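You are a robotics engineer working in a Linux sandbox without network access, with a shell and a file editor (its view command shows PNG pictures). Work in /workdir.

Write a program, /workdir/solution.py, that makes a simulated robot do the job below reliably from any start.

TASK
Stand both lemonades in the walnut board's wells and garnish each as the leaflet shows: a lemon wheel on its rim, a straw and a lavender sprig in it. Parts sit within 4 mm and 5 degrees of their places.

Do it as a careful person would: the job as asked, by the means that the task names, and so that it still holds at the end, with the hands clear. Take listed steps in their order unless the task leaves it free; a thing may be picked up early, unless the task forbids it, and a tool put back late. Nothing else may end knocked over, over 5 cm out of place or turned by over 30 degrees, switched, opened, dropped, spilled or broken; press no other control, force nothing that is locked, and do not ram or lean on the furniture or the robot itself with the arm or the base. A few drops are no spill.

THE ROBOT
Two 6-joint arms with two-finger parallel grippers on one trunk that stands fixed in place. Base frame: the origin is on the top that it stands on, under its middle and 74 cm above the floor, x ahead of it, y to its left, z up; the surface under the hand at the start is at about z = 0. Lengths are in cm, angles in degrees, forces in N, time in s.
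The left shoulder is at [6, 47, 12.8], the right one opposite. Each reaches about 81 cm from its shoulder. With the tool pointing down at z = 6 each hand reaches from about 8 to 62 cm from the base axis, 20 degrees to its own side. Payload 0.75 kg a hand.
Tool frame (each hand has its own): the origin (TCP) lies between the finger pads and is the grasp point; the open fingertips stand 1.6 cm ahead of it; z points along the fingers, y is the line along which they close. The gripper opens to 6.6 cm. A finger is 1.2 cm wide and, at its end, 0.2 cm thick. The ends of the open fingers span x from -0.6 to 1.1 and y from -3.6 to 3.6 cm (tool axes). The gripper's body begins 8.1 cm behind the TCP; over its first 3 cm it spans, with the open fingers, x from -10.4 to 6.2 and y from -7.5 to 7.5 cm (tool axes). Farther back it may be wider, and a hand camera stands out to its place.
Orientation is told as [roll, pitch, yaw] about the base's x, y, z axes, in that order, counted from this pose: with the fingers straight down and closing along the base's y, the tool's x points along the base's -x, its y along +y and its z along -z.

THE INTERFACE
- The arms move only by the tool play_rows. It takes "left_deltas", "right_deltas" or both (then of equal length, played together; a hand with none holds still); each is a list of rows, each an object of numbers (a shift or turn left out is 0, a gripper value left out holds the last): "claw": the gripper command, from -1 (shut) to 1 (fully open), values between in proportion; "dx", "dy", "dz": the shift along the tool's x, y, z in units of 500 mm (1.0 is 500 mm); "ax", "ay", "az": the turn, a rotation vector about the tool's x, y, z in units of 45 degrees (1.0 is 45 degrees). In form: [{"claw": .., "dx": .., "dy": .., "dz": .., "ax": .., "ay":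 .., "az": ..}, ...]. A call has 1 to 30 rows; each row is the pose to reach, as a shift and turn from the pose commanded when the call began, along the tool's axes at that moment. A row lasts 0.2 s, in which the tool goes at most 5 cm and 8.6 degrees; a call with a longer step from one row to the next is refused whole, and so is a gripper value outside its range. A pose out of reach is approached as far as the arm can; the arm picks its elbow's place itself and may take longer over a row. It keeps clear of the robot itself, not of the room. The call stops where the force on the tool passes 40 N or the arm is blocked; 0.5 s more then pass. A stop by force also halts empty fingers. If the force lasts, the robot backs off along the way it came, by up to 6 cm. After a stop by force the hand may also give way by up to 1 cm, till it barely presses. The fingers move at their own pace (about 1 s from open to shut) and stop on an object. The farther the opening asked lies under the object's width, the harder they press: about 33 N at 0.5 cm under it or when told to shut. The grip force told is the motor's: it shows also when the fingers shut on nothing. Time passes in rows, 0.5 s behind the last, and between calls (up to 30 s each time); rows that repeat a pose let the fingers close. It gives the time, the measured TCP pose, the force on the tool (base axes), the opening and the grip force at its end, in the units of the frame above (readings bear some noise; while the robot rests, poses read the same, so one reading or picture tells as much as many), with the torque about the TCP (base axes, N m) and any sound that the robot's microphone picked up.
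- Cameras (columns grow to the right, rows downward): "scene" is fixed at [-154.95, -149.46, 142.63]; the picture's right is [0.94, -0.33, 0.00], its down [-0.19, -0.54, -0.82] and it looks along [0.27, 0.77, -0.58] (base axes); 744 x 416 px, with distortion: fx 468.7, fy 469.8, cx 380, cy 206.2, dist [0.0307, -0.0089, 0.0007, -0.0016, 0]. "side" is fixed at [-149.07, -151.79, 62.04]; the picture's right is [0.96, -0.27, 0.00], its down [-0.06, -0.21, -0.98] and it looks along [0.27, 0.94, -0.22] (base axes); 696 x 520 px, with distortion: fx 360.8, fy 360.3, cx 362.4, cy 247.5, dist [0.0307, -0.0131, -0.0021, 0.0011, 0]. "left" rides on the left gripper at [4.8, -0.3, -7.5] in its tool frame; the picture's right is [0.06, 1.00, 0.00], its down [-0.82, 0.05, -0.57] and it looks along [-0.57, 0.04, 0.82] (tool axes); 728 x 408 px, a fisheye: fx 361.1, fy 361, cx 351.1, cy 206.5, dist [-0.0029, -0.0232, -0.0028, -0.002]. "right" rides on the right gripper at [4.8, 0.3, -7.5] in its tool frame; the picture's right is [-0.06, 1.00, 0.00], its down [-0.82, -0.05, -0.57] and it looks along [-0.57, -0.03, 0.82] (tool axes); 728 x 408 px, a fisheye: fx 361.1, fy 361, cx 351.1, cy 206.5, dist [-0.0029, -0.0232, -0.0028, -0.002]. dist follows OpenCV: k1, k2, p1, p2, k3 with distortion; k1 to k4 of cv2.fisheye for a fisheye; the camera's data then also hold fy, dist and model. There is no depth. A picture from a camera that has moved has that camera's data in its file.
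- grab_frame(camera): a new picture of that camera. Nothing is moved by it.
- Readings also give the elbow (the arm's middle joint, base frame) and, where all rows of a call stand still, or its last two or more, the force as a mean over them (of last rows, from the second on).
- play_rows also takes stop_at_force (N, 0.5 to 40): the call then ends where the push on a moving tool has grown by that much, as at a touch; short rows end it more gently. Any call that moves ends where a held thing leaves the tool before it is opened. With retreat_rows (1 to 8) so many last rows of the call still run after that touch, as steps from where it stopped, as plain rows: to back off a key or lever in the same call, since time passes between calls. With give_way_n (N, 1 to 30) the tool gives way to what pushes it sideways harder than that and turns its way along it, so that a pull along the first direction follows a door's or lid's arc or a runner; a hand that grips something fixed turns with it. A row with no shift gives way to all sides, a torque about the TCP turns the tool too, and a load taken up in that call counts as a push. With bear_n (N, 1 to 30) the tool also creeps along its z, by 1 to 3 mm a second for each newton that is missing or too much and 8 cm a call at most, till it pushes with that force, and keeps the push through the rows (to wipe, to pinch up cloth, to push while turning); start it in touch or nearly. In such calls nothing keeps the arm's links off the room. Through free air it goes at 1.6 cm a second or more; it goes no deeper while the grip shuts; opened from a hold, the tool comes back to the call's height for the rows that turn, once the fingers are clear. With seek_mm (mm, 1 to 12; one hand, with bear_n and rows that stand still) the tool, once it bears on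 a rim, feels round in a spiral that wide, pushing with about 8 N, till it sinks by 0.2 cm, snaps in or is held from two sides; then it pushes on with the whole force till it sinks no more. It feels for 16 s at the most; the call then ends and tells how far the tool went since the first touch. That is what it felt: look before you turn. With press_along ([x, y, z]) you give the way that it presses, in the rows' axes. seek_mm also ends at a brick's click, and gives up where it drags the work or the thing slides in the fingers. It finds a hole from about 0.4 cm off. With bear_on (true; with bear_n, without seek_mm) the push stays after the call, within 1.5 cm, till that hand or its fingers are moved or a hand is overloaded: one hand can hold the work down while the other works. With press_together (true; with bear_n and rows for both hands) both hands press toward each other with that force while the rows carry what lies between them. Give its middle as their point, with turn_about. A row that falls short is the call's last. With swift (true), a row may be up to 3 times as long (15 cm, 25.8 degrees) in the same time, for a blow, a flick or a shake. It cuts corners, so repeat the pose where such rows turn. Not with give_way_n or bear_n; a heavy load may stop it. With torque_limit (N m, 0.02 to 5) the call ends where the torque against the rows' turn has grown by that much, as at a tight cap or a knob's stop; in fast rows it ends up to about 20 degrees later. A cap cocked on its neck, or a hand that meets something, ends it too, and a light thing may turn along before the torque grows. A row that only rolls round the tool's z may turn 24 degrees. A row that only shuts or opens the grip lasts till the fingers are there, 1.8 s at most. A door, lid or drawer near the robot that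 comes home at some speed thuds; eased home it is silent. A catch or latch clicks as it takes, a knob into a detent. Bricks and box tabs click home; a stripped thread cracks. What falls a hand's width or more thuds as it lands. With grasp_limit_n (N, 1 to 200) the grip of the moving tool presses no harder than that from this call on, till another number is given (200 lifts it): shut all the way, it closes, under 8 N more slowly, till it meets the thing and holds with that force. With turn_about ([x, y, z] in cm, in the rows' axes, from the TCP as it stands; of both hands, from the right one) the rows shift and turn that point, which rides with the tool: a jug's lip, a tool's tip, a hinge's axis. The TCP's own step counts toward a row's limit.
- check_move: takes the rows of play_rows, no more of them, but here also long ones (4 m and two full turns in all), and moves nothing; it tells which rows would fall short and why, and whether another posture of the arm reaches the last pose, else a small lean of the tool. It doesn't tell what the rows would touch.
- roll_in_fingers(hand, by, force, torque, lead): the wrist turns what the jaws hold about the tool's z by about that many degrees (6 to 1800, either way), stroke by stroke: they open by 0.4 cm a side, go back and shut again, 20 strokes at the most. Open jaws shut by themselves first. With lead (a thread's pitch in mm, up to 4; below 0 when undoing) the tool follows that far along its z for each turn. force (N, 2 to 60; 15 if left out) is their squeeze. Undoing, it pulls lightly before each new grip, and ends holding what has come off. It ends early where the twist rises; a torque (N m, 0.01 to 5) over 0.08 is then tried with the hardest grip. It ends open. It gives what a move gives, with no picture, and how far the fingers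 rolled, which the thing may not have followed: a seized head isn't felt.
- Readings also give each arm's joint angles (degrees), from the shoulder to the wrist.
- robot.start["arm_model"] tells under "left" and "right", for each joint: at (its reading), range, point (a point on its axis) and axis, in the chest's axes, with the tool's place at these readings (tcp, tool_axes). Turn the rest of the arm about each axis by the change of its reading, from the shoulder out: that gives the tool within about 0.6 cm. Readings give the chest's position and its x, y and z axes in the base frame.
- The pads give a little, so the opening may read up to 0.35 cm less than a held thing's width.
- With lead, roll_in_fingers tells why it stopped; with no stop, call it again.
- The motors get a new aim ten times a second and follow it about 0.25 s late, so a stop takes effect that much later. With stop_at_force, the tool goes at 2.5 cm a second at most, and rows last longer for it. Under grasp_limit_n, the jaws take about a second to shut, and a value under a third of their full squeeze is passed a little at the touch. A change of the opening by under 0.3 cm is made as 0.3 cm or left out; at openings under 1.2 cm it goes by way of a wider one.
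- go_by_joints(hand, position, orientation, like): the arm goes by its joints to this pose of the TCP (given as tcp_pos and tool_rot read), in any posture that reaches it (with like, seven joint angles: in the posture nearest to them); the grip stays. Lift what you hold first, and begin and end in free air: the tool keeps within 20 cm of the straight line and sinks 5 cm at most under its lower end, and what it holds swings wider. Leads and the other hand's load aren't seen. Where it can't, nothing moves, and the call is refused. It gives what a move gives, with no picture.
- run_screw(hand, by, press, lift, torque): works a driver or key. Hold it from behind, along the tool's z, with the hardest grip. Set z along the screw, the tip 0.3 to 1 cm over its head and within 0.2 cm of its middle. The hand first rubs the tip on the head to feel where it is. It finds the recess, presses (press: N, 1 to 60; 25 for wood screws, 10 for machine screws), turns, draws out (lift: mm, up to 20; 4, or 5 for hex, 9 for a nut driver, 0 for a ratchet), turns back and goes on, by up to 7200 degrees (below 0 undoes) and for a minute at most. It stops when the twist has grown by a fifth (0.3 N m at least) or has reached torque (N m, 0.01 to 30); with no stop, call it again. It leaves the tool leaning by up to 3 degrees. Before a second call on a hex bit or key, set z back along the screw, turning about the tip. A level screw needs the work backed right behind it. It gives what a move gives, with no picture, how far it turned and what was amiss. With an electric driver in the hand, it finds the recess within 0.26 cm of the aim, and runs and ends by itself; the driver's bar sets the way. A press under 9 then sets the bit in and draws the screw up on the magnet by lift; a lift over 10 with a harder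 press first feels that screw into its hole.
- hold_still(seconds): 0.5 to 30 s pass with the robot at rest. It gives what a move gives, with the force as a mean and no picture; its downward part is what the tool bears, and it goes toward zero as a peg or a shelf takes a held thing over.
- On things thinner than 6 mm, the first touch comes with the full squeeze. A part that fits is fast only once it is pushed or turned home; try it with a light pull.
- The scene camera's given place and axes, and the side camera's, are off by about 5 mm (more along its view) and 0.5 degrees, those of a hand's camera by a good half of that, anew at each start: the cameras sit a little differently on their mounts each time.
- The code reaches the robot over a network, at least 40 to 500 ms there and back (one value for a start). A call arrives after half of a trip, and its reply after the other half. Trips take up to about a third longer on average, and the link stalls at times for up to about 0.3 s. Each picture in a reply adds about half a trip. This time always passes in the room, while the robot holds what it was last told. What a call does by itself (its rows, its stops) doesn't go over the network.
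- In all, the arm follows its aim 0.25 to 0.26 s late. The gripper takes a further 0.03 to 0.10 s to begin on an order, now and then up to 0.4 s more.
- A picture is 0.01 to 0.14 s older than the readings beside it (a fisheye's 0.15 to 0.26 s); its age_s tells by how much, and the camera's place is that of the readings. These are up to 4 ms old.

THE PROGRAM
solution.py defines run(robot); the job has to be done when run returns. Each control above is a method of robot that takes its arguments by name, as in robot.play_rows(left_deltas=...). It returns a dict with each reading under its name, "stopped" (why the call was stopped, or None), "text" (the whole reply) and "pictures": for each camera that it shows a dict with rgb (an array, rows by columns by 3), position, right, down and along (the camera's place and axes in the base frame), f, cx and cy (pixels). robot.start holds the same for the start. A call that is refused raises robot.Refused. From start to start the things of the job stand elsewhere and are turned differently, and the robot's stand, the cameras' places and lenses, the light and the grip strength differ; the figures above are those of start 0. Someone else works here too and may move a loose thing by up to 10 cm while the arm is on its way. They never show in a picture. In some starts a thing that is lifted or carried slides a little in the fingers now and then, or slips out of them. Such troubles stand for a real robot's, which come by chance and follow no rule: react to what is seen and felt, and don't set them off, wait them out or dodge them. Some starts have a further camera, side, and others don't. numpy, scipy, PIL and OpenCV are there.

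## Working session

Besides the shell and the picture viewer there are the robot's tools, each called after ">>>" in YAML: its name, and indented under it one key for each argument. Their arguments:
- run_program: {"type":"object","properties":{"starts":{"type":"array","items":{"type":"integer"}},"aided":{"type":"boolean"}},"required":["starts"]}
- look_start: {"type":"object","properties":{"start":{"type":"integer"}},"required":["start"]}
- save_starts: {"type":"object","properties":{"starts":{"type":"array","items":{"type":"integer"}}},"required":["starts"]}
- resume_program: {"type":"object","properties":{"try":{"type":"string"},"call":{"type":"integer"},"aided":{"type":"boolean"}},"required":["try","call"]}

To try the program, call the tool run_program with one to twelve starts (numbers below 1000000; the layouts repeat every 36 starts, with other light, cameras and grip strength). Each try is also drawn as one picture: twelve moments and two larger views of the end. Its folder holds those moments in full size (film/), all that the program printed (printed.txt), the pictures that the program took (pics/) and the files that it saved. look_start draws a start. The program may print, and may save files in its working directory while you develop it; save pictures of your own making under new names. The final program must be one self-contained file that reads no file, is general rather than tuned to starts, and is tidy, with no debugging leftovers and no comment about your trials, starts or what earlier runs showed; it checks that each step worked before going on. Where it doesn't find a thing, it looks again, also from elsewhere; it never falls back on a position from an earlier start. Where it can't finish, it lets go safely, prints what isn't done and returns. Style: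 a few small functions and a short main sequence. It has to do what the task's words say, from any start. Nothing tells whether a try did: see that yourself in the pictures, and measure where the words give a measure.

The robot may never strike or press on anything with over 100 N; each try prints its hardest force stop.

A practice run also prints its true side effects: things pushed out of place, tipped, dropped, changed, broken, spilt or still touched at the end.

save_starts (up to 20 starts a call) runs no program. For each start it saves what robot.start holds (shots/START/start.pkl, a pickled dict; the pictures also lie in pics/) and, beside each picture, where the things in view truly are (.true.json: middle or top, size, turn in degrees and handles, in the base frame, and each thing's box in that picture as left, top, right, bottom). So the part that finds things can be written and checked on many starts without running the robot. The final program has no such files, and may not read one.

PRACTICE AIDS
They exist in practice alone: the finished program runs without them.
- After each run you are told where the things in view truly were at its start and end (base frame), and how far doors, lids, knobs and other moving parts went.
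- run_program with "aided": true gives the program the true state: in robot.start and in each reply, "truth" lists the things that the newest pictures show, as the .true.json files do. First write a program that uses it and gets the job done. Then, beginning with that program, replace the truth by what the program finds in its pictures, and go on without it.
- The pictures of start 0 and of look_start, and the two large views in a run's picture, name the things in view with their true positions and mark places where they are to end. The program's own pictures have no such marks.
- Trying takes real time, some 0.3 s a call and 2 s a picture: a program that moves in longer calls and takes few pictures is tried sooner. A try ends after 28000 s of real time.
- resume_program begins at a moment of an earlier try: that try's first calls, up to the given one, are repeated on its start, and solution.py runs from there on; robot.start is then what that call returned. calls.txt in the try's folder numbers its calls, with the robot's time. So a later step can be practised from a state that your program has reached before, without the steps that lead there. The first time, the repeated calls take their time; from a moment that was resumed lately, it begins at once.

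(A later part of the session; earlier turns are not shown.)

```bash
cd /workdir; cat src/e_plan.py src/f_cell.py src/g_steps.py src/z_main.py
```

```text
# ---------------------------------------------------------------- planning
# An obstacle is a set of upright cylinders, one a row: [x, y, radius, bottom, top].

TABLE = np.array([[0, 0, 300, -50, 0.0]])
MAST = np.array([[0, 0, 5.2, 0, 11], [0, 0, 2.6, 0, 90]])
ARM_BASES = np.array([[6, 47, 6, 0, 16.0], [6, -47, 6, 0, 16.0]])
LEAFLET_ZONE = np.array([[131 + 0.7 * z, 0, 100, 0, z + 3] for z in range(0, 25, 4)])
UNSURVEYED = np.array([[0, 0, 300, 0, 23.0]])
EFFORT = np.array([1, 1, 1, 0.15, 0.15, 0.15])  # weights of a pose's parts in the length of a way
RANDOM = np.random.default_rng(1)


def as_obstacle(centres, radii):
    centres, radii = centres.reshape(-1, 3), np.broadcast_to(radii, centres.shape[:-1]).ravel()
    return np.c_[centres[:, :2], radii, centres[:, 2] - radii, centres[:, 2] + radii]


def distance_to(obstacle, points, far=8.0):
    """How far each point is from an obstacle, up to far; below 0 inside it."""
    flat, (ox, oy, radius, bottom, top) = points.reshape(-1, 3), obstacle.T
    low, high = np.min([ox - radius, oy - radius, bottom], 1) - far, np.max([ox + radius, oy + radius, top], 1) + far
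    near = np.flatnonzero(np.all([(flat[:, i] > low[i]) & (flat[:, i] < high[i]) for i in range(3)], 0))
    x, y, z = flat[near].T.astype(np.float32, order="C")
    least, distances = np.full(len(near), far, np.float32), np.full(len(flat), far, np.float32)
    for ox, oy, radius, bottom, top in obstacle.tolist():
        side, over = np.sqrt((x - ox) ** 2 + (y - oy) ** 2) - radius, np.maximum(bottom - z, z - top)
        corner = np.sqrt(np.maximum(side, 0) ** 2 + np.maximum(over, 0) ** 2)
        least = np.minimum(least, corner + np.minimum(np.maximum(side, over), 0))
    distances[near] = least
    return distances.reshape(points.shape[:-1])


def clearance(arm, poses, obstacles, empty=False):
    """How far the arm stays from each obstacle (last axis) at some poses."""
    centres, radii = arm.balls(poses, empty)
    return np.stack([np.min(distance_to(obstacle, centres) - radii, -1) for obstacle in obstacles], -1)


def joint_room(arm, poses):
    """Degrees to the nearest joint limit."""
    q = arm.joints(poses)
    return np.minimum(q - JOINT_LOW, JOINT_HIGH - q).min(-1)


def effort(a, b):
    return np.linalg.norm((a - b) * EFFORT, axis=-1)


def route(arm, goal, obstacles, wish=3.0):
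    """Corners of a clear way to the goal, or None. A load leans no more on the way than at its ends."""
    start = arm.pose
    ends = clearance(arm, np.array([start, goal]), obstacles)
    room = min(0, *joint_room(arm, np.array([start, goal]))) - 1.5

    def cost(paths):
        run = np.pad(np.cumsum(effort(paths[:, 1:], paths[:, :-1]), 1), ((0, 0), (1, 0)))[..., None]
        allowed = np.minimum(wish, np.minimum(ends[0] + 0.15 * run, ends[1] + 0.15 * (run[:, -1:] - run)))
        clear = clearance(arm, paths, obstacles)
        strain = np.maximum(room - joint_room(arm, paths), 0).max(1)
        strain += np.abs(np.diff(arm.joints(paths), axis=1)).max((1, 2)) > 90
        tight = np.maximum(allowed - clear, 0).max(2)
        safe = (strain == 0) & np.all(clear > np.minimum(allowed - 0.25, 1.2), (1, 2))
        return run[:, -1, 0] + 30 * tight.max(1) ** 2 + 60 * np.mean(tight, 1) + 20 * strain + 100 * ~safe, safe

    price, safe = cost(polyline([start, goal], 1, 3)[None])
    if safe[0] and price[0] < effort(start, goal) + 3:
        return [goal]
    stray = np.array([6, 6, 5, 25, 10, 8]) * ([1, 1, 1, 1, 0, 0] if arm.held else 1)
    for attempt in range(3):
        lifted = np.linspace(start, goal, 3) + np.multiply.outer([0, 4, 8, 13, 18], [0, 0, 1, 0, 0, 0])[:, None]
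        elite = np.vstack([lifted, np.linspace(start, goal, 5)[None, 1:4]])
        for scale in np.geomspace(1 + attempt / 2, 0.12, 9):
            noise = RANDOM.normal(size=(100, 3, 6)) * (RANDOM.random((100, 3, 1)) < 0.6)
            vias = np.vstack([elite, elite[RANDOM.integers(len(elite), size=100)] + noise * stray * scale])
            corners = np.concatenate([np.tile(start, (len(vias), 1, 1)), vias, np.tile(goal, (len(vias), 1, 1))], 1)
            paths = np.linspace(corners[:, :-1], corners[:, 1:], 8, endpoint=False, axis=2).reshape(len(vias), -1, 6)
            elite = vias[np.argsort(cost(np.concatenate([paths, corners[:, -1:]], 1))[0])[:10]]
        for vias in elite:
            if cost(polyline([start, *vias, goal], 0.8, 3)[None])[1][0]:
                return [*vias, goal]
    return None


def travel(arm, goals, obstacles):
    """Go to the first of some poses to which there is a clear way, and tell which it was."""
    for i, goal in enumerate(goals):
        corners = route(arm, goal, obstacles)
        if corners:
            arm.move(*corners, step=2.0 if arm.held else 3.0)
            return i
    raise Trouble(f"the {arm.hand} arm has no clear way to where it is needed")


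def travel_to_best(arm, poses, scores, obstacles):
    best = np.argsort(-scores)[:4]
    return best[travel(arm, poses[best], obstacles)]


def vantages(arm, points, distance, obstacles, screens, count=20000):
    """The present pose and random ones, if clear, from which the hand's camera looks toward some points.

    Gives the poses, the camera's places, and which of the points each one shows.
    """
    eye = View(arm.picture, (np.zeros(3), np.eye(3)), arm.true_mount(), arm.gap)
    angles = RANDOM.uniform([-175, -35, -60], [175, 65, 60], (count, 3)) + [-65 * SIDE[arm.hand], 0, 0]
    rays = eye.rays(RANDOM.uniform([0.25, 0.1], [0.75, 0.8], (count, 2)) * eye.size)
    target = eye.p + rays * RANDOM.uniform(*distance, (count, 1))
    offsets = np.einsum("nij,nj->ni", axes_of(np.pad(angles, ((0, 0), (3, 0)))), target)
    poses = np.vstack([arm.pose, np.c_[points.mean(0) - offsets, angles]])
    poses = poses[joint_room(arm, poses) > 2]
    poses = poses[clearance(arm, poses, obstacles).min(-1) > 2.5]
    pixels = eye.pixels((points - poses[:, None, :3]) @ axes_of(poses))
    seen = eye.holds(pixels, 14) & eye.shows(pixels)
    keep = np.argsort(-seen.sum(1), kind="stable")[:900]
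    poses, seen = poses[keep], seen[keep]
    eyes = poses[:, :3] + axes_of(poses) @ eye.p
    sights = np.linspace(eyes[:, None], points + 4 * unit(eyes[:, None] - points), 16)
    for screen in screens:
        seen &= distance_to(screen, sights, 0.1).min(0) > 0
    if not seen.any():
        raise Trouble(f"the {arm.hand} hand has nowhere to look from")
    return poses, eyes, seen


# ---------------------------------------------------------------- the work place

LEFT_WELL, RIGHT_WELL = 0, 1
REGIONS = {"left": ((-14, -12), (46, 48)), "right": ((-14, -48), (48, 12))}  # where each hand's things may stand


class Cell:
    """Both arms and all that is known about the things on the table."""

    def __init__(self, robot):
        self.arms = {hand: Arm(robot, hand) for hand in SIDE}
        self.board, self.stock, self.stands = None, [], []
        self.placed = {}  # by kind and well

    def other(self, arm):
        return next(other for other in self.arms.values() if other is not arm)

    def screens(self, arm, *ignored):
        """What may stand in the line of sight of an arm's camera."""
        other, things = self.other(arm), [self.board, *self.stock, *self.placed.values()]
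        balls = [other.balls(other.pose)] + [thing.balls() for thing in things if thing and thing not in ignored]
        return [MAST, *self.stands, *(as_obstacle(*each) for each in balls)]

    def obstacles(self, arm, *ignored):
        return [TABLE, ARM_BASES, LEAFLET_ZONE, *self.screens(arm, *ignored)]

    def park(self, arm):
        """Take a hand up and to its own side."""
        side = SIDE[arm.hand]
        travel(arm, [np.array([19, 38 * side, z, -50 * side, 10, 0.0]) for z in (33, 38)], self.obstacles(arm))

    def offset(self, well, parts):
        """A shift given as (outward, back, up) at a well."""
        return self.board.R @ (np.array(parts) * [np.sign(Board.WELLS[well, 0]), -1, 1])

    def seat(self, kind, well):
        """A thing of a kind in its place."""
        foot = self.board.place(Board.WELLS[well]) if kind is Glass else self.placed[Glass, well].place(0 * Z)
        return kind(np.r_[foot[:2], Board.FLOOR + kind.GRIP] + self.offset(well, kind.SEAT), self.board.R)


def first_sighting(cell, arm):
    """Look for the board from one high place after another."""
    side = SIDE[arm.hand]
    for pose in ([19, 26, 31, -88, -5, 0], [24, 22, 30, -80, -8, 0], [15, 24, 31, -95, -5, 0], [16, 34, 34, -85, 0, 0]):
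        travel(arm, [np.array(pose, float) * [1, side, 1, side, 1, 1]], cell.obstacles(arm) + [UNSURVEYED])
        view = arm.look()
        sighting = sight_board(view, spot_board(view))
        if sighting:
            return view, sighting
    raise Trouble("the board is not to be seen")


def calibrate_arm(cell, arm, sightings, count=9):
    """Photograph the board from postures that differ as much as can be, and fit the arm's errors to that."""
    view, sighting = first_sighting(cell, arm)
    views = []
    for _ in range(2 * count):
        views.append(view)
        if sighting:
            sightings.append((arm, view.q, sighting[1]))
            fit_mount(arm, views)
            cell.board = calibrate(list(cell.arms.values()), sightings, cell.board or sighting[0])
        if sum(owner is arm for owner, _, _ in sightings) >= count:
            return views
        obstacles = cell.obstacles(arm) + [UNSURVEYED]
        poses, _, seen = vantages(arm, cell.board.place(Board.MARKS), (36, 52), obstacles, cell.screens(arm))
        novelty = np.linalg.norm((arm.joints(poses)[:, None] - [v.q for v in views]) * [2, 1.5, 1, 1, 1, 0.4], axis=-1)
        travel_to_best(arm, poses, novelty.min(1) - 0.3 * effort(arm.pose, poses) + 100 * seen.sum(1), obstacles)
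        view = arm.look()
        sighting = sight_board(view, [cell.board] + spot_board(view, 1))
    raise Trouble("the board was seen too seldom to calibrate the arm")


def get_ready(cell):
    """Raise both hands, calibrate both arms and find the things."""
    for arm in cell.arms.values():
        back = 6 * unit((shoulder(arm.hand) - arm.pose[:3])[:2])
        arm.move(np.r_[arm.pose[:2] + back, 30.5, arm.pose[3:]])
        cell.park(arm)
    sightings, taken = [], []
    for arm in cell.arms.values():
        taken += [(arm, view.picture, view.gap) for view in calibrate_arm(cell, arm, sightings)]
        cell.park(arm)
    views = [arm.view_of(picture, gap) for arm, picture, gap in taken]
    for arm in cell.arms.values():
        survey(cell, arm, views)
        cell.park(arm)


def look_round(cell, arm, views):
    """Take a picture, from above all things, of that part of the arm's side which the views show least."""
    cells = grid(*REGIONS[arm.hand], 5)[1:-1, 1:-1].reshape(-1, 2)
    points = np.c_[cells, RANDOM.uniform(5, 20, len(cells))]
    count = sum(view.shows(view.pixels(points)) * (np.linalg.norm(points - view.p, axis=1) < 50) for view in views)
    obstacles = cell.obstacles(arm) + [UNSURVEYED]
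    poses, eyes, seen = vantages(arm, points, (25, 45), obstacles, [], 8000)
    fresh = np.min([np.linalg.norm(eyes - view.p, axis=1) for view in views] + [np.full(len(eyes), 15)], 0)
    travel_to_best(arm, poses, (seen / (1 + count) ** 2).sum(1) * fresh / (60 + effort(arm.pose, poses)), obstacles)
    return arm.look()


def find_stock(cell, kind, views):
    """The things of a kind that wait to be placed, as far as the views show them; and whether these are all."""
    known = [thing for thing in cell.placed.values() if type(thing) is kind]
    found = []
    for fit in spot(kind, views, *REGIONS[kind.HAND]):
        thing = fit.things[0]
        if quality(fit) > 0.3 and all(np.linalg.norm((thing.p - other.p)[:2]) > 3 for other in known + found):
            found.append(thing)
    return found[:2 - len(known)], len(known + found) >= 2


def survey(cell, arm, views=()):
    """Find the things on an arm's side, with as many new pictures as it takes."""
    views, kinds = list(views), [kind for kind in (Glass, Wheel, Straw, Sprig) if kind.HAND == arm.hand]
    for count in range(1, 11):
        views.append(look_round(cell, arm, views))
        if count >= 3:
            found, complete = zip(*(find_stock(cell, kind, views) for kind in kinds))
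            if all(complete):
                break
    cell.stock = [thing for thing in cell.stock if thing.HAND != arm.hand] + sum(found, [])
    cell.stands += [thing.stand()[None] for thing in sum(found, [])]


# ---------------------------------------------------------------- taking and setting things

PINCH = np.array([0.35, 0, 1.05])  # where the fingers hold a thing, in tool axes
LOOSE, WATCHING = spread(0.6, 3), spread(0.35, 0.6)  # a thing that may have moved; a view that others correct


def hand_pose(arm, held, p, R):
    """The tool's pose at which a held thing has its grip point at p and the axes R."""
    axes = R @ held.R.T
    return pose_of(arm.hand, p - axes @ held.p, axes)


def stance(arm, held, thing, lift, obstacles):
    """From which side the open hand best has hold of a thing: how badly that goes, and the thing turned to suit."""
    R = thing.R @ about(Z, thing.SPINS)
    poses = hand_pose(arm, held, thing.p, R)
    sweep = np.array([backed(poses, back) for back in (0, 2, 5, 9)] +
                     [shifted(poses, share * lift * thing.R[:, 2]) for share in (0.3, 0.6, 1)])
    clear, room = clearance(arm, sweep, obstacles, empty=True).min(0), joint_room(arm, sweep).min(0)
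    cost = np.sum(np.maximum(3 - clear, 0) ** 2, -1) + 0.02 * np.maximum(15 - room, 0) ** 2
    cost += 1e-4 * np.sum(arm.joints(poses)[:, 3::2] ** 2, -1) + 100 * (clear.min(-1) < 0) + 100 * (room < 1)
    return cost.min(), type(thing)(thing.p, R[np.argmin(cost)])


def look_twice(cell, arm, things, keep_off=()):
    """Two pictures of some things, from near by and from directions that differ."""
    marks = [thing.place(thing.MARKS) for thing in things]
    marks = [points[points[:, 2] > thing.place(thing.sunk() * Z)[2] - 0.1] if isinstance(thing, Stick) else points
             for thing, points in zip(things, marks)]
    obstacles, middle = cell.obstacles(arm) + list(keep_off), np.vstack(marks).mean(0)
    poses, eyes, seen = vantages(arm, np.vstack(marks), (16, 36), obstacles, cell.screens(arm))
    shares = [part.mean(1) for part in np.split(seen, np.cumsum([len(points) for points in marks])[:-1], 1)]
    sights = eyes - middle
    worth = np.prod(shares, 0) / np.linalg.norm(sights, axis=1) / (1 + ((angle_between(sights, Z) - 62) / 30) ** 2)
    level = unit(sights * [1, 1, 0])
    scores = np.outer(worth, worth) * np.abs(np.cross(level[:, None], level)[..., 2])
    scores /= 150 + effort(arm.pose, poses)[:, None] + effort(poses[:, None], poses)
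    first = travel_to_best(arm, poses, scores.max(1), obstacles)
    views = [arm.look()]
    travel_to_best(arm, poses, scores[first], obstacles)
    return [arm.look()] + views


def sight(views, thing, prior):
    """Measure a thing as the newest view has it, which comes first."""
    fit = measure(views, [thing], [FIXED] + [STRAY] * (len(views) - 1) + [prior], (1.5, 0.8, 0.4, 0.15, 0.08))
    if quality(fit) < 0.2 or quality(fit, views=0) < 0.12:
        raise Missing(f"the {thing.NAME} is not where it was")
    return fit.things[0]


def pick(cell, arm, kind, well):
    """Take a thing for a well: the one that sits badly there, else the handiest one in stock."""
    def grasp(thing, pitch):
        held = kind(PINCH, axes_of(np.array([0, 0, 0, 0, pitch, 0.0])).T)
        cost, turned = stance(arm, held, thing, lift, cell.obstacles(arm, *thing_was))
        cost += stance(arm, held, cell.seat(kind, well), kind.STAGES[0][2], cell.obstacles(arm, *thing_was))[0]
        return cost + 0.05 * abs(pitch - kind.PITCHES[0]), held, turned

    again = cell.placed.get((kind, well))
    lift, prior = (kind.STAGES[0][2], LOOSE) if again else (kind.LIFT, kind.SPREAD)
    choice = [again] if again else [thing for thing in cell.stock if type(thing) is kind]
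    if not choice:
        raise Missing(f"no {kind.NAME} is to be seen")
    options = []
    for thing in choice:
        thing_was = [thing]
        options.append((min(grasp(thing, pitch)[0] for pitch in kind.PITCHES), thing))
    thing_was = [min(options, key=lambda option: option[0])[1]]
    arm.grip(OPEN)
    views = look_twice(cell, arm, thing_was)
    thing = sight(views, thing_was[0], prior)
    cost, held, thing = min((grasp(thing, pitch) for pitch in kind.PITCHES), key=lambda option: option[0])
    if cost > 100:
        raise Trouble(f"there is no room to take the {kind.NAME}")
    start = backed(hand_pose(arm, held, thing.p, thing.R), 9)
    travel(arm, [start], cell.obstacles(arm))
    try:
        for back in (4.5, 2, 0):
            views.insert(0, arm.look())
            thing = sight(views, thing, prior)
            arm.settle(backed(hand_pose(arm, held, thing.p, thing.R), back), 0.12 if back == 0 else 0.25)
        arm.grip(0, kind.FORCE)
        if not kind.GAPS[0] < arm.gap < kind.GAPS[1]:
            raise Missing(f"the fingers have missed the {kind.NAME}")
    except Trouble:
        arm.grip(OPEN)
        arm.move(start, step=1)
        raise
    arm.held = held
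    cell.placed.pop((kind, well), None)
    cell.stock = [other for other in cell.stock if other not in thing_was]
    arm.move(shifted(arm.pose, lift * thing.R[:, 2]), step=0.6)


def compare(cell, well, views, guesses, prior):
    """Measure a thing, from the best of some guesses, together with the board and what is in place at a well."""
    keys = [key for key in cell.placed if key[1] == well]
    others = [cell.board] + [cell.placed[key] for key in keys]
    spreads = [WATCHING] * len(views) + [prior, FIXED] + [spread((0.2, 0.2, 0.05), 2 * (kind is Wheel)) for kind, _ in keys]
    if len(guesses) > 1:
        views = measure(views, others, spreads[:len(views)] + spreads[len(views) + 1:]).views
        fits = [measure(views, [guess], [FIXED] * len(views) + [prior], (1.2, 0.6, 0.3, 0.15)) for guess in guesses]
        guesses = max(fits, key=quality).things
    fit = measure(views, guesses + others, spreads, (1.5, 0.8, 0.4, 0.15, 0.08))
    if quality(fit) < 0.2 or quality(fit, 2 if keys else 1) < 0.15:
        raise Trouble(f"the {guesses[0].NAME} is not clearly seen at its place")
    cell.placed.update(zip(keys, fit.things[2:]))
    return fit.things[0]


def misfit(cell, thing, well):
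    """How far a thing is off its place, in cm and in degrees."""
    seat = cell.seat(type(thing), well)
    angle = angle_between(thing.R[:, 2], Z)
    if isinstance(thing, Wheel):
        angle = np.hypot(angle, wrap(bearing(thing.R[:, 0]) - bearing(seat.R[:, 0]), 0, 180))
    middle = thing.BALLS[:, :3].mean(0)
    return np.linalg.norm(thing.place(middle) - seat.place(middle)), angle


def place(cell, arm, well):
    """Bring the held thing to its place stage by stage, watched by the other hand, and let go of it there."""
    def pose_at(stage):
        return hand_pose(arm, arm.held, cell.seat(kind, well).p + cell.offset(well, stage), axes)

    def watch():
        thing = arm.held.carried(*arm.tool)
        way = np.vstack([np.linspace(arm.pose, pose_at(0 * Z), 4), [backed(pose_at(0 * Z), 8)]])
        base = cell.board if kind is Glass else cell.placed[Glass, well]
        views = look_twice(cell, watcher, [thing, base], [as_obstacle(*arm.balls(way, empty=True))])
        thing = compare(cell, well, views + [arm.look()], [thing], LOOSE)
        arm.held = thing.seen_from(*arm.tool)
        return thing

    kind, watcher = type(arm.held), cell.other(arm)
    axes = stance(arm, arm.held, cell.seat(kind, well), kind.STAGES[0][2], cell.obstacles(arm))[1].R
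    travel(arm, [pose_at(kind.STAGES[0])], cell.obstacles(arm))
    for stage, then in zip(kind.STAGES, kind.STAGES[1:]):
        arm.settle(pose_at(stage), 0.1)
        watch()
        arm.settle(pose_at((*then[:2], stage[2])), 0.07)
    arm.settle(pose_at(kind.STAGES[-1]), 0.07, step=0.5)
    if kind.DROP > 0:
        watch()
        arm.settle(pose_at(kind.DROP * Z), 0.1, 0.15 if kind is Sprig else 0.4, 20, 0.3)
        thing = arm.held.carried(*arm.tool)
    else:
        arm.move(pose_at(kind.DROP * Z), step=0.15)
        thing = watch()
        if misfit(cell, thing, well)[0] > 0.35:
            arm.move(shifted(arm.pose, kind.STAGES[0][2] * Z), step=0.5)
            raise Trouble(f"the {kind.NAME} did not go into its place")
    arm.held = None
    arm.grip(OPEN)
    cell.placed[kind, well] = thing
    arm.move(backed(arm.pose, 8), step=0.8)


def sits_well(cell, arm, kind, well):
    """Measure a thing that has been set, and tell whether it is in its place."""
    thing = cell.placed[kind, well]
    base = cell.board if kind is Glass else cell.placed[Glass, well]
    views = look_twice(cell, cell.other(arm), [thing, base]) + [arm.look()]
    del cell.placed[kind, well]
    try:
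        thing = compare(cell, well, views, [thing] + thing.slumped(base), LOOSE)
    finally:
        cell.placed[kind, well] = thing
    distance, angle = misfit(cell, thing, well)
    if distance > 0.35 or angle > 3.5:
        return False
    if kind is not Wheel:
        cell.placed[kind, well] = kind(np.r_[thing.p[:2], cell.seat(kind, well).p[2]], np.eye(3))
    return True


def add(cell, kind, well, tries=5):
    """Set one part, and try again till it sits well."""
    arm = cell.arms[kind.HAND]
    for _ in range(tries):
        try:
            if not arm.held:
                cell.park(cell.other(arm))
                pick(cell, arm, kind, well)
            place(cell, arm, well)
            if sits_well(cell, arm, kind, well):
                return True
        except Missing as trouble:
            print(trouble)
            survey(cell, arm)
        except Trouble as trouble:
            print(trouble)
    return False


# ---------------------------------------------------------------- the job

# In the leaflet's order; each arm serves the well that is farther from it first.
PARTS = [(Glass, RIGHT_WELL), (Glass, LEFT_WELL), (Wheel, LEFT_WELL), (Wheel, RIGHT_WELL),
         (Straw, LEFT_WELL), (Straw, RIGHT_WELL), (Sprig, RIGHT_WELL), (Sprig, LEFT_WELL)]


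def work(cell):
    get_ready(cell)
    for kind, well in PARTS:
        if not add(cell, kind, well):
            print("not done:", kind.NAME, well)
            if cell.arms[kind.HAND].held or kind is Glass:
                return
    for arm in cell.arms.values():
        cell.park(arm)


def run(robot):
    work(Cell(robot))
```

```bash
cd /workdir; cat dev/mk.sh dev/devkit.py dev/lab1.py dev/rec.py dev/smoke.py
```

```text
#!/bin/bash
# usage: mk.sh [final | lab.py try call]  -> solution.py, with the dev kit unless final
cd /workdir
if [ "$1" = final ]; then cat src/[a-z]_*.py > solution.py; else cat src/[a-z]_*.py ${1:+dev/$1} dev/devkit.py > solution.py; fi
if [ -n "$2" ]; then echo "SNAP = $(grep "^($3," runs/$2/snaps.txt | tail -1)" >> solution.py; fi
python3 -m py_compile solution.py


# ======== development only
import pickle, time, traceback, io, builtins
np.set_printoptions(precision=2, suppress=True, linewidth=200)
OUT, REC, PICS, CTX = [], [], [], {}
KEY = {'walnut': 'Board', 'slim': 'Glass', 'slit': 'Wheel', 'copper': 'Straw', 'cut': 'Sprig', 'white': 'vase', 'bamboo': 'holder', 'steel': 'dish'}
MID = dict(Board=.85, Glass=7.5, Wheel=0, Straw=10, Sprig=11.5)
def say(*a):
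    s = io.StringIO(); builtins.print(*a, file=s); OUT.append('%4d %5.0f p%-3d ' % (CTX.get('n', 0), CTX.get('t', 0), len(PICS)) + s.getvalue().rstrip())
    open('out.txt', 'a').write(OUT[-1] + '\n')
def print(*a):
    say('**', *a); builtins.print(CTX.get('n', 0), *a)
class Spy:
    def __init__(s, robot): s.robot, s.start, s.Refused = robot, robot.start, robot.Refused
    def __getattr__(s, name):
        def call(**kw):
            r = getattr(s.robot, name)(**kw); CTX['n'] = CTX.get('n', 0) + 1
            if 'time_s' in r: CTX['t'] = r['time_s']
            if name == 'grab_frame':
                pic = r['pictures'][kw['camera']]; pic['k'], pic['hand'] = len(PICS), kw['camera']
                PICS.append(dict({k: v for k, v in pic.items() if k != 'rgb'}, truth=r.get('truth'), call=CTX['n']))
                for t in r.get('truth') or []:
                    if 'board' in t['name']: CTX['board'] = t
            odd = {k: v for k, v in r.items() if v and ('reach' in k or 'sound' in k or 'short' in k or k == 'stopped' or 'heard' in k or 'micro' in k)}
            if odd: say('!!', name, odd)
            return r
        return call
def gauge():
    b, t = CTX['cell'].board, CTX.get('board')
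    if b is None or t is None: return None
    a = wrap(bearing(b.R[:, 0]) - t['yaw'], 0, 180); R = about(Z, a)
    return a, R, np.r_[b.p[:2], 0] - R @ np.r_[t['centre'][:2], 0]
def vs_truth(thing, views, g=None):
    name = type(thing).__name__; m = thing.place(MID[name] * Z); g = g or gauge()
    tilt = angle_between(thing.R[:, 2], Z)
    T = [t for v in sorted(views, key=lambda v: -v.picture.get('k', -1))[:3] for t in (PICS[v.picture['k']]['truth'] or []) if KEY.get(t['name'].split()[0]) == name]
    s = f'{name} at {m} tilt {tilt:.2f}' + (' yaw %.1f' % wrap(bearing(thing.R[:, 0]), 90, 180) if name == 'Wheel' else '')
    if not T or not g: return s
    t = min(T, key=lambda t: np.linalg.norm(g[1] @ t['centre'] + g[2] - m).round(0))
    return s + f" | err {m - g[1] @ t['centre'] - g[2]} true tilt {t['tilt']}" + (' yawerr %.1f' % wrap(bearing(thing.R[:, 0]) - t['yaw'] - g[0], 0, 180) if name == 'Wheel' else '')
def _vd(v): return dict(k=v.picture.get('k'), tool=v.tool, p=v.p, R=v.R, gap=v.gap)
def _td(t): return type(t).__name__, t.p, t.R
_measure = measure
def measure(views, things, spreads, *a):
    fit = _measure(views, things, spreads, *a); CTX['fit'] = fit
    if CTX.get('tag'):
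        CTX['last'] = dict(tag=CTX['tag'], call=CTX.get('n'), views=[_vd(v) for v in views], things=[_td(t) for t in things], spreads=spreads, reaches=a, gauge=gauge(), out=[_td(t) for t in fit.things])
    return fit
def _spied(name, f, before=None, after=None):
    def g(*a, **k):
        old = CTX.get('tag'); CTX['tag'] = name
        if before: before(*a, **k)
        r = None
        try:
            r = f(*a, **k); return r
        finally:
            if after: after(r, *a, **k)
            CTX['tag'] = old
    return g
def _report(name):
    def after(r, *a, **k):
        fit = CTX['fit']; REC.append(CTX['last']); n = len(fit.views)
        sd = np.sqrt(np.diag(fit.covariance))[6 * n:6 * n + 6]
        say(f'  {name} #{len(REC) - 1}', vs_truth(fit.things[0], fit.views), '| q', ' '.join('/'.join('%d:%d' % x for x in zip(h, s)) for h, s in zip(fit.hits.T, fit.shown.T)), 'sd %.2f %.2f' % (sd[:3].max(), sd[3:5].max()))
    return after
def _state(a): return f"{a.hand} {a.pose} F {a.reply[a.hand + '_ft_force']} gap {a.gap}"
def _stock(r, cell, *a, **k):
    for t in cell.stock:
        say('  stock', vs_truth(t, [SimpleNamespace(picture=p) for p in PICS if any(KEY.get(x['name'].split()[0]) == type(t).__name__ for x in p['truth'] or [])][-3:]))
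    CTX['ready'] = dict(call=CTX.get('n'), board=_td(cell.board), stock=[_td(t) for t in cell.stock], cal={h: (a.calibration, a.mount, a.given_mount) for h, a in cell.arms.items()})
sight = _spied('sight', sight, after=_report('sight'))
compare = _spied('compare', compare, after=_report('compare'))
get_ready = _spied('ready', get_ready, after=_stock)
add = _spied("add", add, before=lambda cell, kind, well, *a, **k: (snap(cell), say("ADD", kind.__name__, well)), after=lambda r, *a, **k: say("ADDED", r))
_grip = Arm.grip
def _spy_grip(s, gap, *a, **k):
    _grip(s, gap, *a, **k); say('  grip', gap, _state(s))
Arm.grip = _spy_grip
_settle = Arm.settle
def _spy_settle(s, goal, *a, **k):
    n = CTX['n']; r = _settle(s, goal, *a, **k); p, R = s.tool
    say('   settle', CTX['n'] - n, p - goal[:3], turned_by(R @ axes_of(goal).T), 'F', s.reply[s.hand + '_ft_force']); return r
Arm.settle = _spy_settle
_Cell_init = Cell.__init__
def _spy_init(s, robot): _Cell_init(s, robot); CTX['cell'] = s
Cell.__init__ = _spy_init
_run = run
if "lab" in globals(): _run = lambda robot: lab(restore(robot))
def run(robot):
    t0 = time.time(); c0 = time.process_time()
    try: _run(Spy(robot))
    except Exception: say(traceback.format_exc()); builtins.print('CRASH', OUT[-1][-400:])
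    say('real %.0f s cpu %.0f' % (time.time() - t0, time.process_time() - c0))
    pickle.dump(dict(rec=REC, pics=PICS, ready=CTX.get('ready')), open('rec.pkl', 'wb'))
def _snap(cell):
    L = lambda t: (type(t).__name__, t.p.tolist(), t.R.tolist())
    return dict(board=L(cell.board), stock=[L(t) for t in cell.stock], stands=[s.tolist() for s in cell.stands], placed={(k.__name__, w): L(t) for (k, w), t in cell.placed.items()},
                arms={h: (a.calibration.tolist(), [m.tolist() for m in a.mount], [m.tolist() for m in a.given_mount], a.slack.tolist(), a.held and L(a.held)) for h, a in cell.arms.items()}, tboard=CTX.get('board'))
def snap(cell): open('snaps.txt', 'a').write(repr((CTX.get('n', 0), _snap(cell))) + '\n')
def restore(robot):
    T = lambda d: globals()[d[0]](np.array(d[1]), np.array(d[2]))
    CTX['n'], s = SNAP
    robot.start = dict(robot.start, pictures={h: robot.grab_frame(camera=h)['pictures'][h] for h in SIDE})
    cell = Cell(robot); cell.board = T(s['board']); cell.stock = [T(t) for t in s['stock']]; cell.stands = [np.array(x) for x in s['stands']]
    cell.placed = {(globals()[k], w): T(t) for (k, w), t in s['placed'].items()}; CTX['board'] = s['tboard']
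    for h, a in cell.arms.items():
        c, m, g, sl, held = s['arms'][h]; a.calibration, a.mount, a.given_mount, a.slack, a.held = np.array(c), tuple(map(np.array, m)), tuple(map(np.array, g)), np.array(sl), held and T(held)
    CTX['ready'] = dict(call=CTX['n'], board=_td(cell.board), stock=[], cal={h: (a.calibration, a.mount, a.given_mount) for h, a in cell.arms.items()})
    return cell
def true_one(name, near):
    g = gauge(); T = [t for t in PICS[-1]['truth'] if KEY.get(t['name'].split()[0]) == name]
    t = min(T, key=lambda t: np.linalg.norm(g[1] @ t['centre'] + g[2] - near)); return dict(t, at=g[1] @ t['centre'] + g[2])
def scan(arm, pivot, probes=13):
    """The held stick's true direction in tool axes, from where the true tilt's rounding flips."""
    thing = arm.held.carried(*arm.tool); name = type(thing).__name__; foot = thing.place(pivot * Z); R0 = swing(thing.R[:, 2], Z) @ thing.R
    G = grid((-1.5, -1.5), (1.5, 1.5), .02).reshape(-1, 2); post = np.exp(-dot(G, G) / 2); D = turn(np.c_[-G[:, 1], G[:, 0], 0 * G[:, 0]]) @ Z
    Rt = R0 @ arm.held.R.T; D = D @ Rt
    for _ in range(probes):
        mean = post @ G / post.sum(); C = (G - mean).T * post @ (G - mean) / post.sum(); u = np.linalg.eigh(C)[1][:, 1] * RANDOM.choice([-1, 1])
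        lean = -mean + .5 * u; R = turn(np.r_[-lean[1], lean[0], 0]) @ R0
        arm.settle(hand_pose(arm, arm.held, foot + (thing.GRIP - pivot) * R[:, 2], R), .2, .12, 3, .3); arm.look()
        t = true_one(name, thing.place(11 * Z))['tilt']; tilt = angle_between(D @ arm.tool[1].T, Z)
        post = post * (.002 + 1 / (1 + np.exp(np.clip((np.abs(tilt - t) - .5) / .015, -50, 50))))
    mean = post @ G / post.sum(); say('SCAN: true lean when taken for upright', mean, 'sd', np.sqrt(post @ (G - mean) ** 2 / post.sum()))
    d = unit(post @ D); REC.append(dict(tag='scan', d=d, k=len(PICS), views=[])); return d


def lab(cell):
    arm, watcher = cell.arms['left'], cell.arms['right']
    for well in (1, 0):
        cell.park(watcher); pick(cell, arm, Sprig, well); kind = Sprig
        axes = stance(arm, arm.held, cell.seat(kind, well), 16.5, cell.obstacles(arm))[1].R
        pose_at = lambda stage: hand_pose(arm, arm.held, cell.seat(kind, well).p + cell.offset(well, stage), axes)
        travel(arm, [pose_at(kind.STAGES[0])], cell.obstacles(arm)); arm.settle(pose_at(kind.STAGES[0]))
        thing = arm.held.carried(*arm.tool); base = cell.placed[Glass, well]
        way = np.vstack([np.linspace(arm.pose, pose_at(0 * Z), 4), [backed(pose_at(0 * Z), 8)]]); off = [as_obstacle(*arm.balls(way, empty=True))]
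        thing = compare(cell, well, look_twice(cell, watcher, [thing, base], off) + [arm.look()], [thing], LOOSE); arm.held = thing.seen_from(*arm.tool)
        arm.settle(pose_at((0, 0, 16.5))); arm.settle(pose_at((0, 0, 14.5)), .1, .2); thing = arm.held.carried(*arm.tool)
        marks = np.vstack([thing.place(np.outer([0, 3, 15.5, 17.7], Z)), cell.placed[Straw, well].place(np.outer([11, 15, 20], Z)), base.place(base.MARKS[2:])])
        obstacles = cell.obstacles(watcher) + off
        poses, eyes, seen = vantages(watcher, marks, (15, 32), obstacles, cell.screens(watcher, base, cell.placed[Straw, well], cell.placed[Wheel, well]), 40000)
        ok = seen.all(1); poses, eyes = poses[ok], eyes[ok]; az = wrap(bearing(eyes - marks.mean(0)), -90); say('azimuths', np.percentile(az, [0, 5, 50, 95, 100]), len(az)); views = []
        for a in np.linspace(np.percentile(az, 1), np.percentile(az, 99), 10):
            try: travel_to_best(watcher, poses, -np.abs(az - a) - .3 * np.linalg.norm(eyes - marks.mean(0), axis=1) - .05 * effort(watcher.pose, poses), obstacles); views.append(watcher.look())
            except Trouble as e: say(e)
        views.append(arm.look())
        REC.append(dict(tag='round', views=[_vd(v) for v in views], things=[_td(t) for t in [thing, cell.board, *cell.placed.values()]], spreads=None, gauge=gauge(), held=_td(arm.held), well=well))
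        d = scan(arm, 0)
        arm.held = Sprig(arm.held.p, swing(arm.held.R[:, 2], d) @ arm.held.R); arm.settle(pose_at((0, 0, 14.5)), .1, .2); arm.settle(pose_at((0, 0, 1)), .07, .2, step=.5)
        d = scan(arm, 17)
        arm.held = Sprig(arm.held.p, swing(arm.held.R[:, 2], d) @ arm.held.R); arm.settle(pose_at((0, 0, .6)), .07, .2, step=.5); arm.look()
        t = true_one('Sprig', marks[0]); say(t); dz = 2.2 - t['foot_top_z'][0]; snap(cell)
        arm.settle(pose_at((0, 0, .6 + dz)), .07, .12, 20, .3); arm.look(); say(true_one('Sprig', marks[0]))
        thing = arm.held.carried(*arm.tool); arm.held = None; arm.grip(OPEN); arm.look(); say(true_one('Sprig', marks[0])); cell.placed[Sprig, well] = thing
        arm.move(backed(arm.pose, 8), step=0.8); arm.look(); say(true_one('Sprig', marks[0]))
exec(open('/workdir/dev/lib.py').read())
exec(open('/workdir/dev/sheet.py').read().split("if __name__")[0])
import re
KEY={k:v.capitalize() if v in('board','glass','wheel','straw','sprig') else v for k,v in KEY.items()}
MID=dict(Board=.85,Glass=7.5,Wheel=0,Straw=10,Sprig=11.5)
def thing(d): return globals()[d[0]](d[1],d[2])
class Run:
    def __init__(s,name):
        s.dir=glob.glob(f'/workdir/runs/{name}')[0];d=pickle.load(open(s.dir+'/rec.pkl','rb'));s.rec,s.pics,s.ready,s.d=d['rec'],d['pics'],d['ready'],d
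        s.files=sorted((f for f in glob.glob(s.dir+'/pics/*.png') if not f.split('/')[-1].startswith('000_')),key=lambda f:int(f.split('/')[-1].split('_')[0]))[-len(s.pics):]
    def picture(s,k): return dict(s.pics[k],rgb=cv2.imread(s.files[k])[...,::-1].copy())
    def view(s,d):
        p,R=d['tool'];v=View(s.picture(d['k']),d['tool'],(R.T@(d['p']-p),R.T@d['R']),d['gap']);v.k=d['k'];return v
    def case(s,i):
        r=s.rec[i];return [s.view(d) for d in r['views']],[thing(t) for t in r['things']],r['spreads']
    def truth(s,i,name,near):
        r=s.rec[i];g=r['gauge'];T=[t for d in sorted(r['views'],key=lambda d:-d['k'])[:3] for t in s.pics[d['k']]['truth'] or [] if KEY.get(t['name'].split()[0])==name]
        if not T: return None
        t=min(T,key=lambda t:np.linalg.norm(g[1]@t['centre']+g[2]-near).round(0));return np.r_[g[1]@t['centre']+g[2],t['yaw']+g[0],t['tilt']]
def draw(view,curves,zoom=3,box=None,size=None,flip=True,gain=1.0,text=''):
    """curves: list of (points, colour)"""
    px=[view.pixels(np.asarray(c[0]).reshape(-1,3)) for c in curves]
    if box is None:
        allp=np.vstack(px); c=(allp.min(0)+allp.max(0))/2
        if size is None: size=(200,140)
        box=(c-np.array(size)/2).round().astype(int).tolist()+list(size)
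    x,y,w,h=box
    M=np.array([[zoom,0,-x*zoom],[0,zoom,-y*zoom]],float)
    im=cv2.warpAffine(np.clip(view.picture['rgb'][...,::-1]*gain,0,255).astype(np.uint8),M,(int(w*zoom),int(h*zoom)),flags=cv2.INTER_CUBIC)
    for p,c in zip(px,curves):
        for u in (p-[x,y])*zoom:
            if np.all(np.abs(u)<1e4): cv2.circle(im,tuple((u*16).astype(int).tolist()),16,c[1],-1,cv2.LINE_AA,4)
    if flip: im=im[::-1,::-1].copy()
    if text: cv2.putText(im,text,(4,16),0,0.5,(0,255,0),1,cv2.LINE_AA)
    return im
def overlay(view,things,zoom=3,size=(200,200),reach=.1,text='',gain=1.2,box=None):
    cur=[]
    for t in things:
        pts,sl,g,c=find_edges(view,t,reach);ok=np.abs(g)<1.2
        cur+=[(pts[ok],(0,255,0)),(pts[~ok],(0,0,255))]
    if not sum(len(c[0]) for c in cur): cur=[(things[0].p[None],(255,0,0))]
    return draw(view,cur,zoom,size=size,text=text,gain=gain,box=box)
def strip(view,t,lo=-1,hi=24,half=1.6,res=36,gain=1.3):
    """The picture rectified onto the plane through a stick's axis."""
    side=unit(np.cross(t.R[:,2],view.p-t.p));z=np.arange(hi,lo,-1/res);u=np.arange(-half,half,1/res)
    P=t.place(np.outer(z,Z))[:,None]+u[:,None]*side;px=view.pixels(P).astype(np.float32)
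    im=cv2.remap(np.clip(view.picture['rgb'][...,::-1]*gain,0,255).astype(np.uint8),px[...,0],px[...,1],cv2.INTER_CUBIC)
    im[::12,len(u)//2]=(0,0,255);return im
"""Kinematic dry run with perfect sight: tests the planning on the saved layouts."""
exec(open('/workdir/dev/lib.py').read())
import traceback
class Kin:
    class Refused(Exception): pass
    def __init__(s,start):
        s.start=start;s.r={k:v for k,v in start.items()};s.t=0;s.calls=0;s.pics=0
    def tool(s,h): return np.array(s.r[h+'_tcp_pos'],float),Rotation.from_euler('xyz',s.r[h+'_tool_rot'],degrees=True).as_matrix()@DOWN
    def hold_still(s,seconds): s.t+=seconds;s.calls+=1;return dict(s.r)
    def grab_frame(s,camera):
        s.pics+=1;s.calls+=1;a=s.cell.arms[camera];p,R=s.tool(camera);A=R@a.given_mount[1]
        return dict(s.r,pictures={camera:dict(s.start['pictures'][camera],position=p+R@a.given_mount[0],right=A[:,0],down=A[:,1],along=A[:,2])})
    def play_rows(s,left_deltas=None,right_deltas=None,grasp_limit_n=None,**kw):
        h='left' if left_deltas else 'right';rows=left_deltas or right_deltas;p,R=s.tool(h);s.calls+=1;s.t+=.2*len(rows)+.5
        assert 1<=len(rows)<=30,len(rows)
        D=np.array([[r.get(k,0) for k in('dx','dy','dz','ax','ay','az')] for r in [{}]+rows]);Rs=turn(45*D[:,3:])
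        st=np.linalg.norm(np.diff(50*D[:,:3],axis=0),axis=1).max();tu=np.linalg.norm(turned_by(np.swapaxes(Rs[:-1],1,2)@Rs[1:]),axis=1).max()
        assert st<=5 and tu<=8.6,(st,tu)
        if 'claw' in rows[-1]:
            g=(rows[-1]['claw']+1)*3.3;s.r[h+'_finger_gap']=g if g>.1 else {30:5.5,5:.6,12:.68,3:1.}.get(grasp_limit_n,.6)
            return dict(s.r)
        p,R=p+R@D[-1,:3]*50,R@Rs[-1]
        q=inverse(h,p,R);e,w=forward(h,q)[2:]
        q[1]+=.02*np.linalg.norm((w-shoulder(h))[:2])*0;q0=s.cell.arms[h].q
        def droop(q):
            e,w=forward(h,q)[2:];return np.array([0,.02*np.linalg.norm((w-shoulder(h))[:2]),.017*np.linalg.norm((w-e)[:2]),0,0,0])
        # rows count from the last command
        a=s.cell.arms[h];c=a.q+FRICTION*a.slack-droop(a.q);p,R=forward(h,c)[:2]
        q=inverse(h,p+R@D[-1,:3]*50,R@Rs[-1]);q=q+droop(q+droop(q));p,R=forward(h,q)[:2]
        s.r[h+'_tcp_pos']=p;s.r[h+'_tool_rot']=Rotation.from_matrix(R@DOWN).as_euler('xyz',degrees=True)
        return dict(s.r)
def true_things(n):
    T={}
    for c in('scene','side','left','right'):
        f=f'/workdir/shots/{n}/pics/000_{c}.true.json'
        if os.path.exists(f):
            for t in json.load(open(f))['things']: T[t['name'],tuple(t['centre'])]=t
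    out=[];board=None
    for t in T.values():
        k=KEY.get(t['name'].split()[0]);c=np.array(t['centre']);R=about(Z,t['yaw'])@about(Y,t['tilt'])
        if k=='board': board=Board(c*[1,1,0],about(Z,wrap(t['yaw'],90,180)))
        for kind,name,m in((Glass,'glass',7.5),(Wheel,'wheel',0),(Straw,'straw',10),(Sprig,'sprig',11.5)):
            if k==name: out.append(kind(c+(kind.GRIP-m)*R[:,2],R))
    return board,out
def smoke(n,verbose=False):
    G=globals();rob=Kin(pickle.load(open(f'/workdir/shots/{n}/start.pkl','rb')));cell=rob.cell=Cell(rob);board,things=true_things(n);notes=[]
    def ready(cell):
        cell.board=board;cell.stock=list(things);cell.stands=[t.stand()[None] for t in things]
        for arm in cell.arms.values():
            back = 6 * unit((shoulder(arm.hand) - arm.pose[:3])[:2]);arm.move(np.r_[arm.pose[:2] + back, 30.5, arm.pose[3:]]);cell.park(arm)
    def share(views,t): return [round(float(v.shows(v.pixels(t.place(t.MARKS))).mean()),1) for v in views]
    def sight(views,thing,prior): return thing
    def compare(cell,well,views,guesses,prior):
        t=guesses[0];d=[unit((v.p-t.p)*[1,1,0]) for v in views[:2]];a=angle_between(*d)
        s=f'{t.NAME[:6]} w{well} z{t.p[2]:.1f} apart {a:.0f} dist {[int(np.linalg.norm(v.p-t.p)) for v in views[:2]]} elev {[int(90-angle_between(v.p-t.p,Z)) for v in views[:2]]} {share(views[:2],t)}'
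        if verbose: print('   ',s)
        elif a<35 or a>150: notes.append(s)
        return t
    G.update(get_ready=ready,sight=sight,compare=compare,survey=lambda *a:None)
    t0=time.process_time()
    try: work(cell)
    except Exception: notes.append(traceback.format_exc()[-500:])
    print(n,f'placed {len(cell.placed)} t {rob.t:.0f} calls {rob.calls} pics {rob.pics} cpu {time.process_time()-t0:.0f}',*notes,sep=' | ',flush=True)
if __name__=='__main__':
    for n in sys.argv[1:]: smoke(int(n),len(sys.argv)==2)
```

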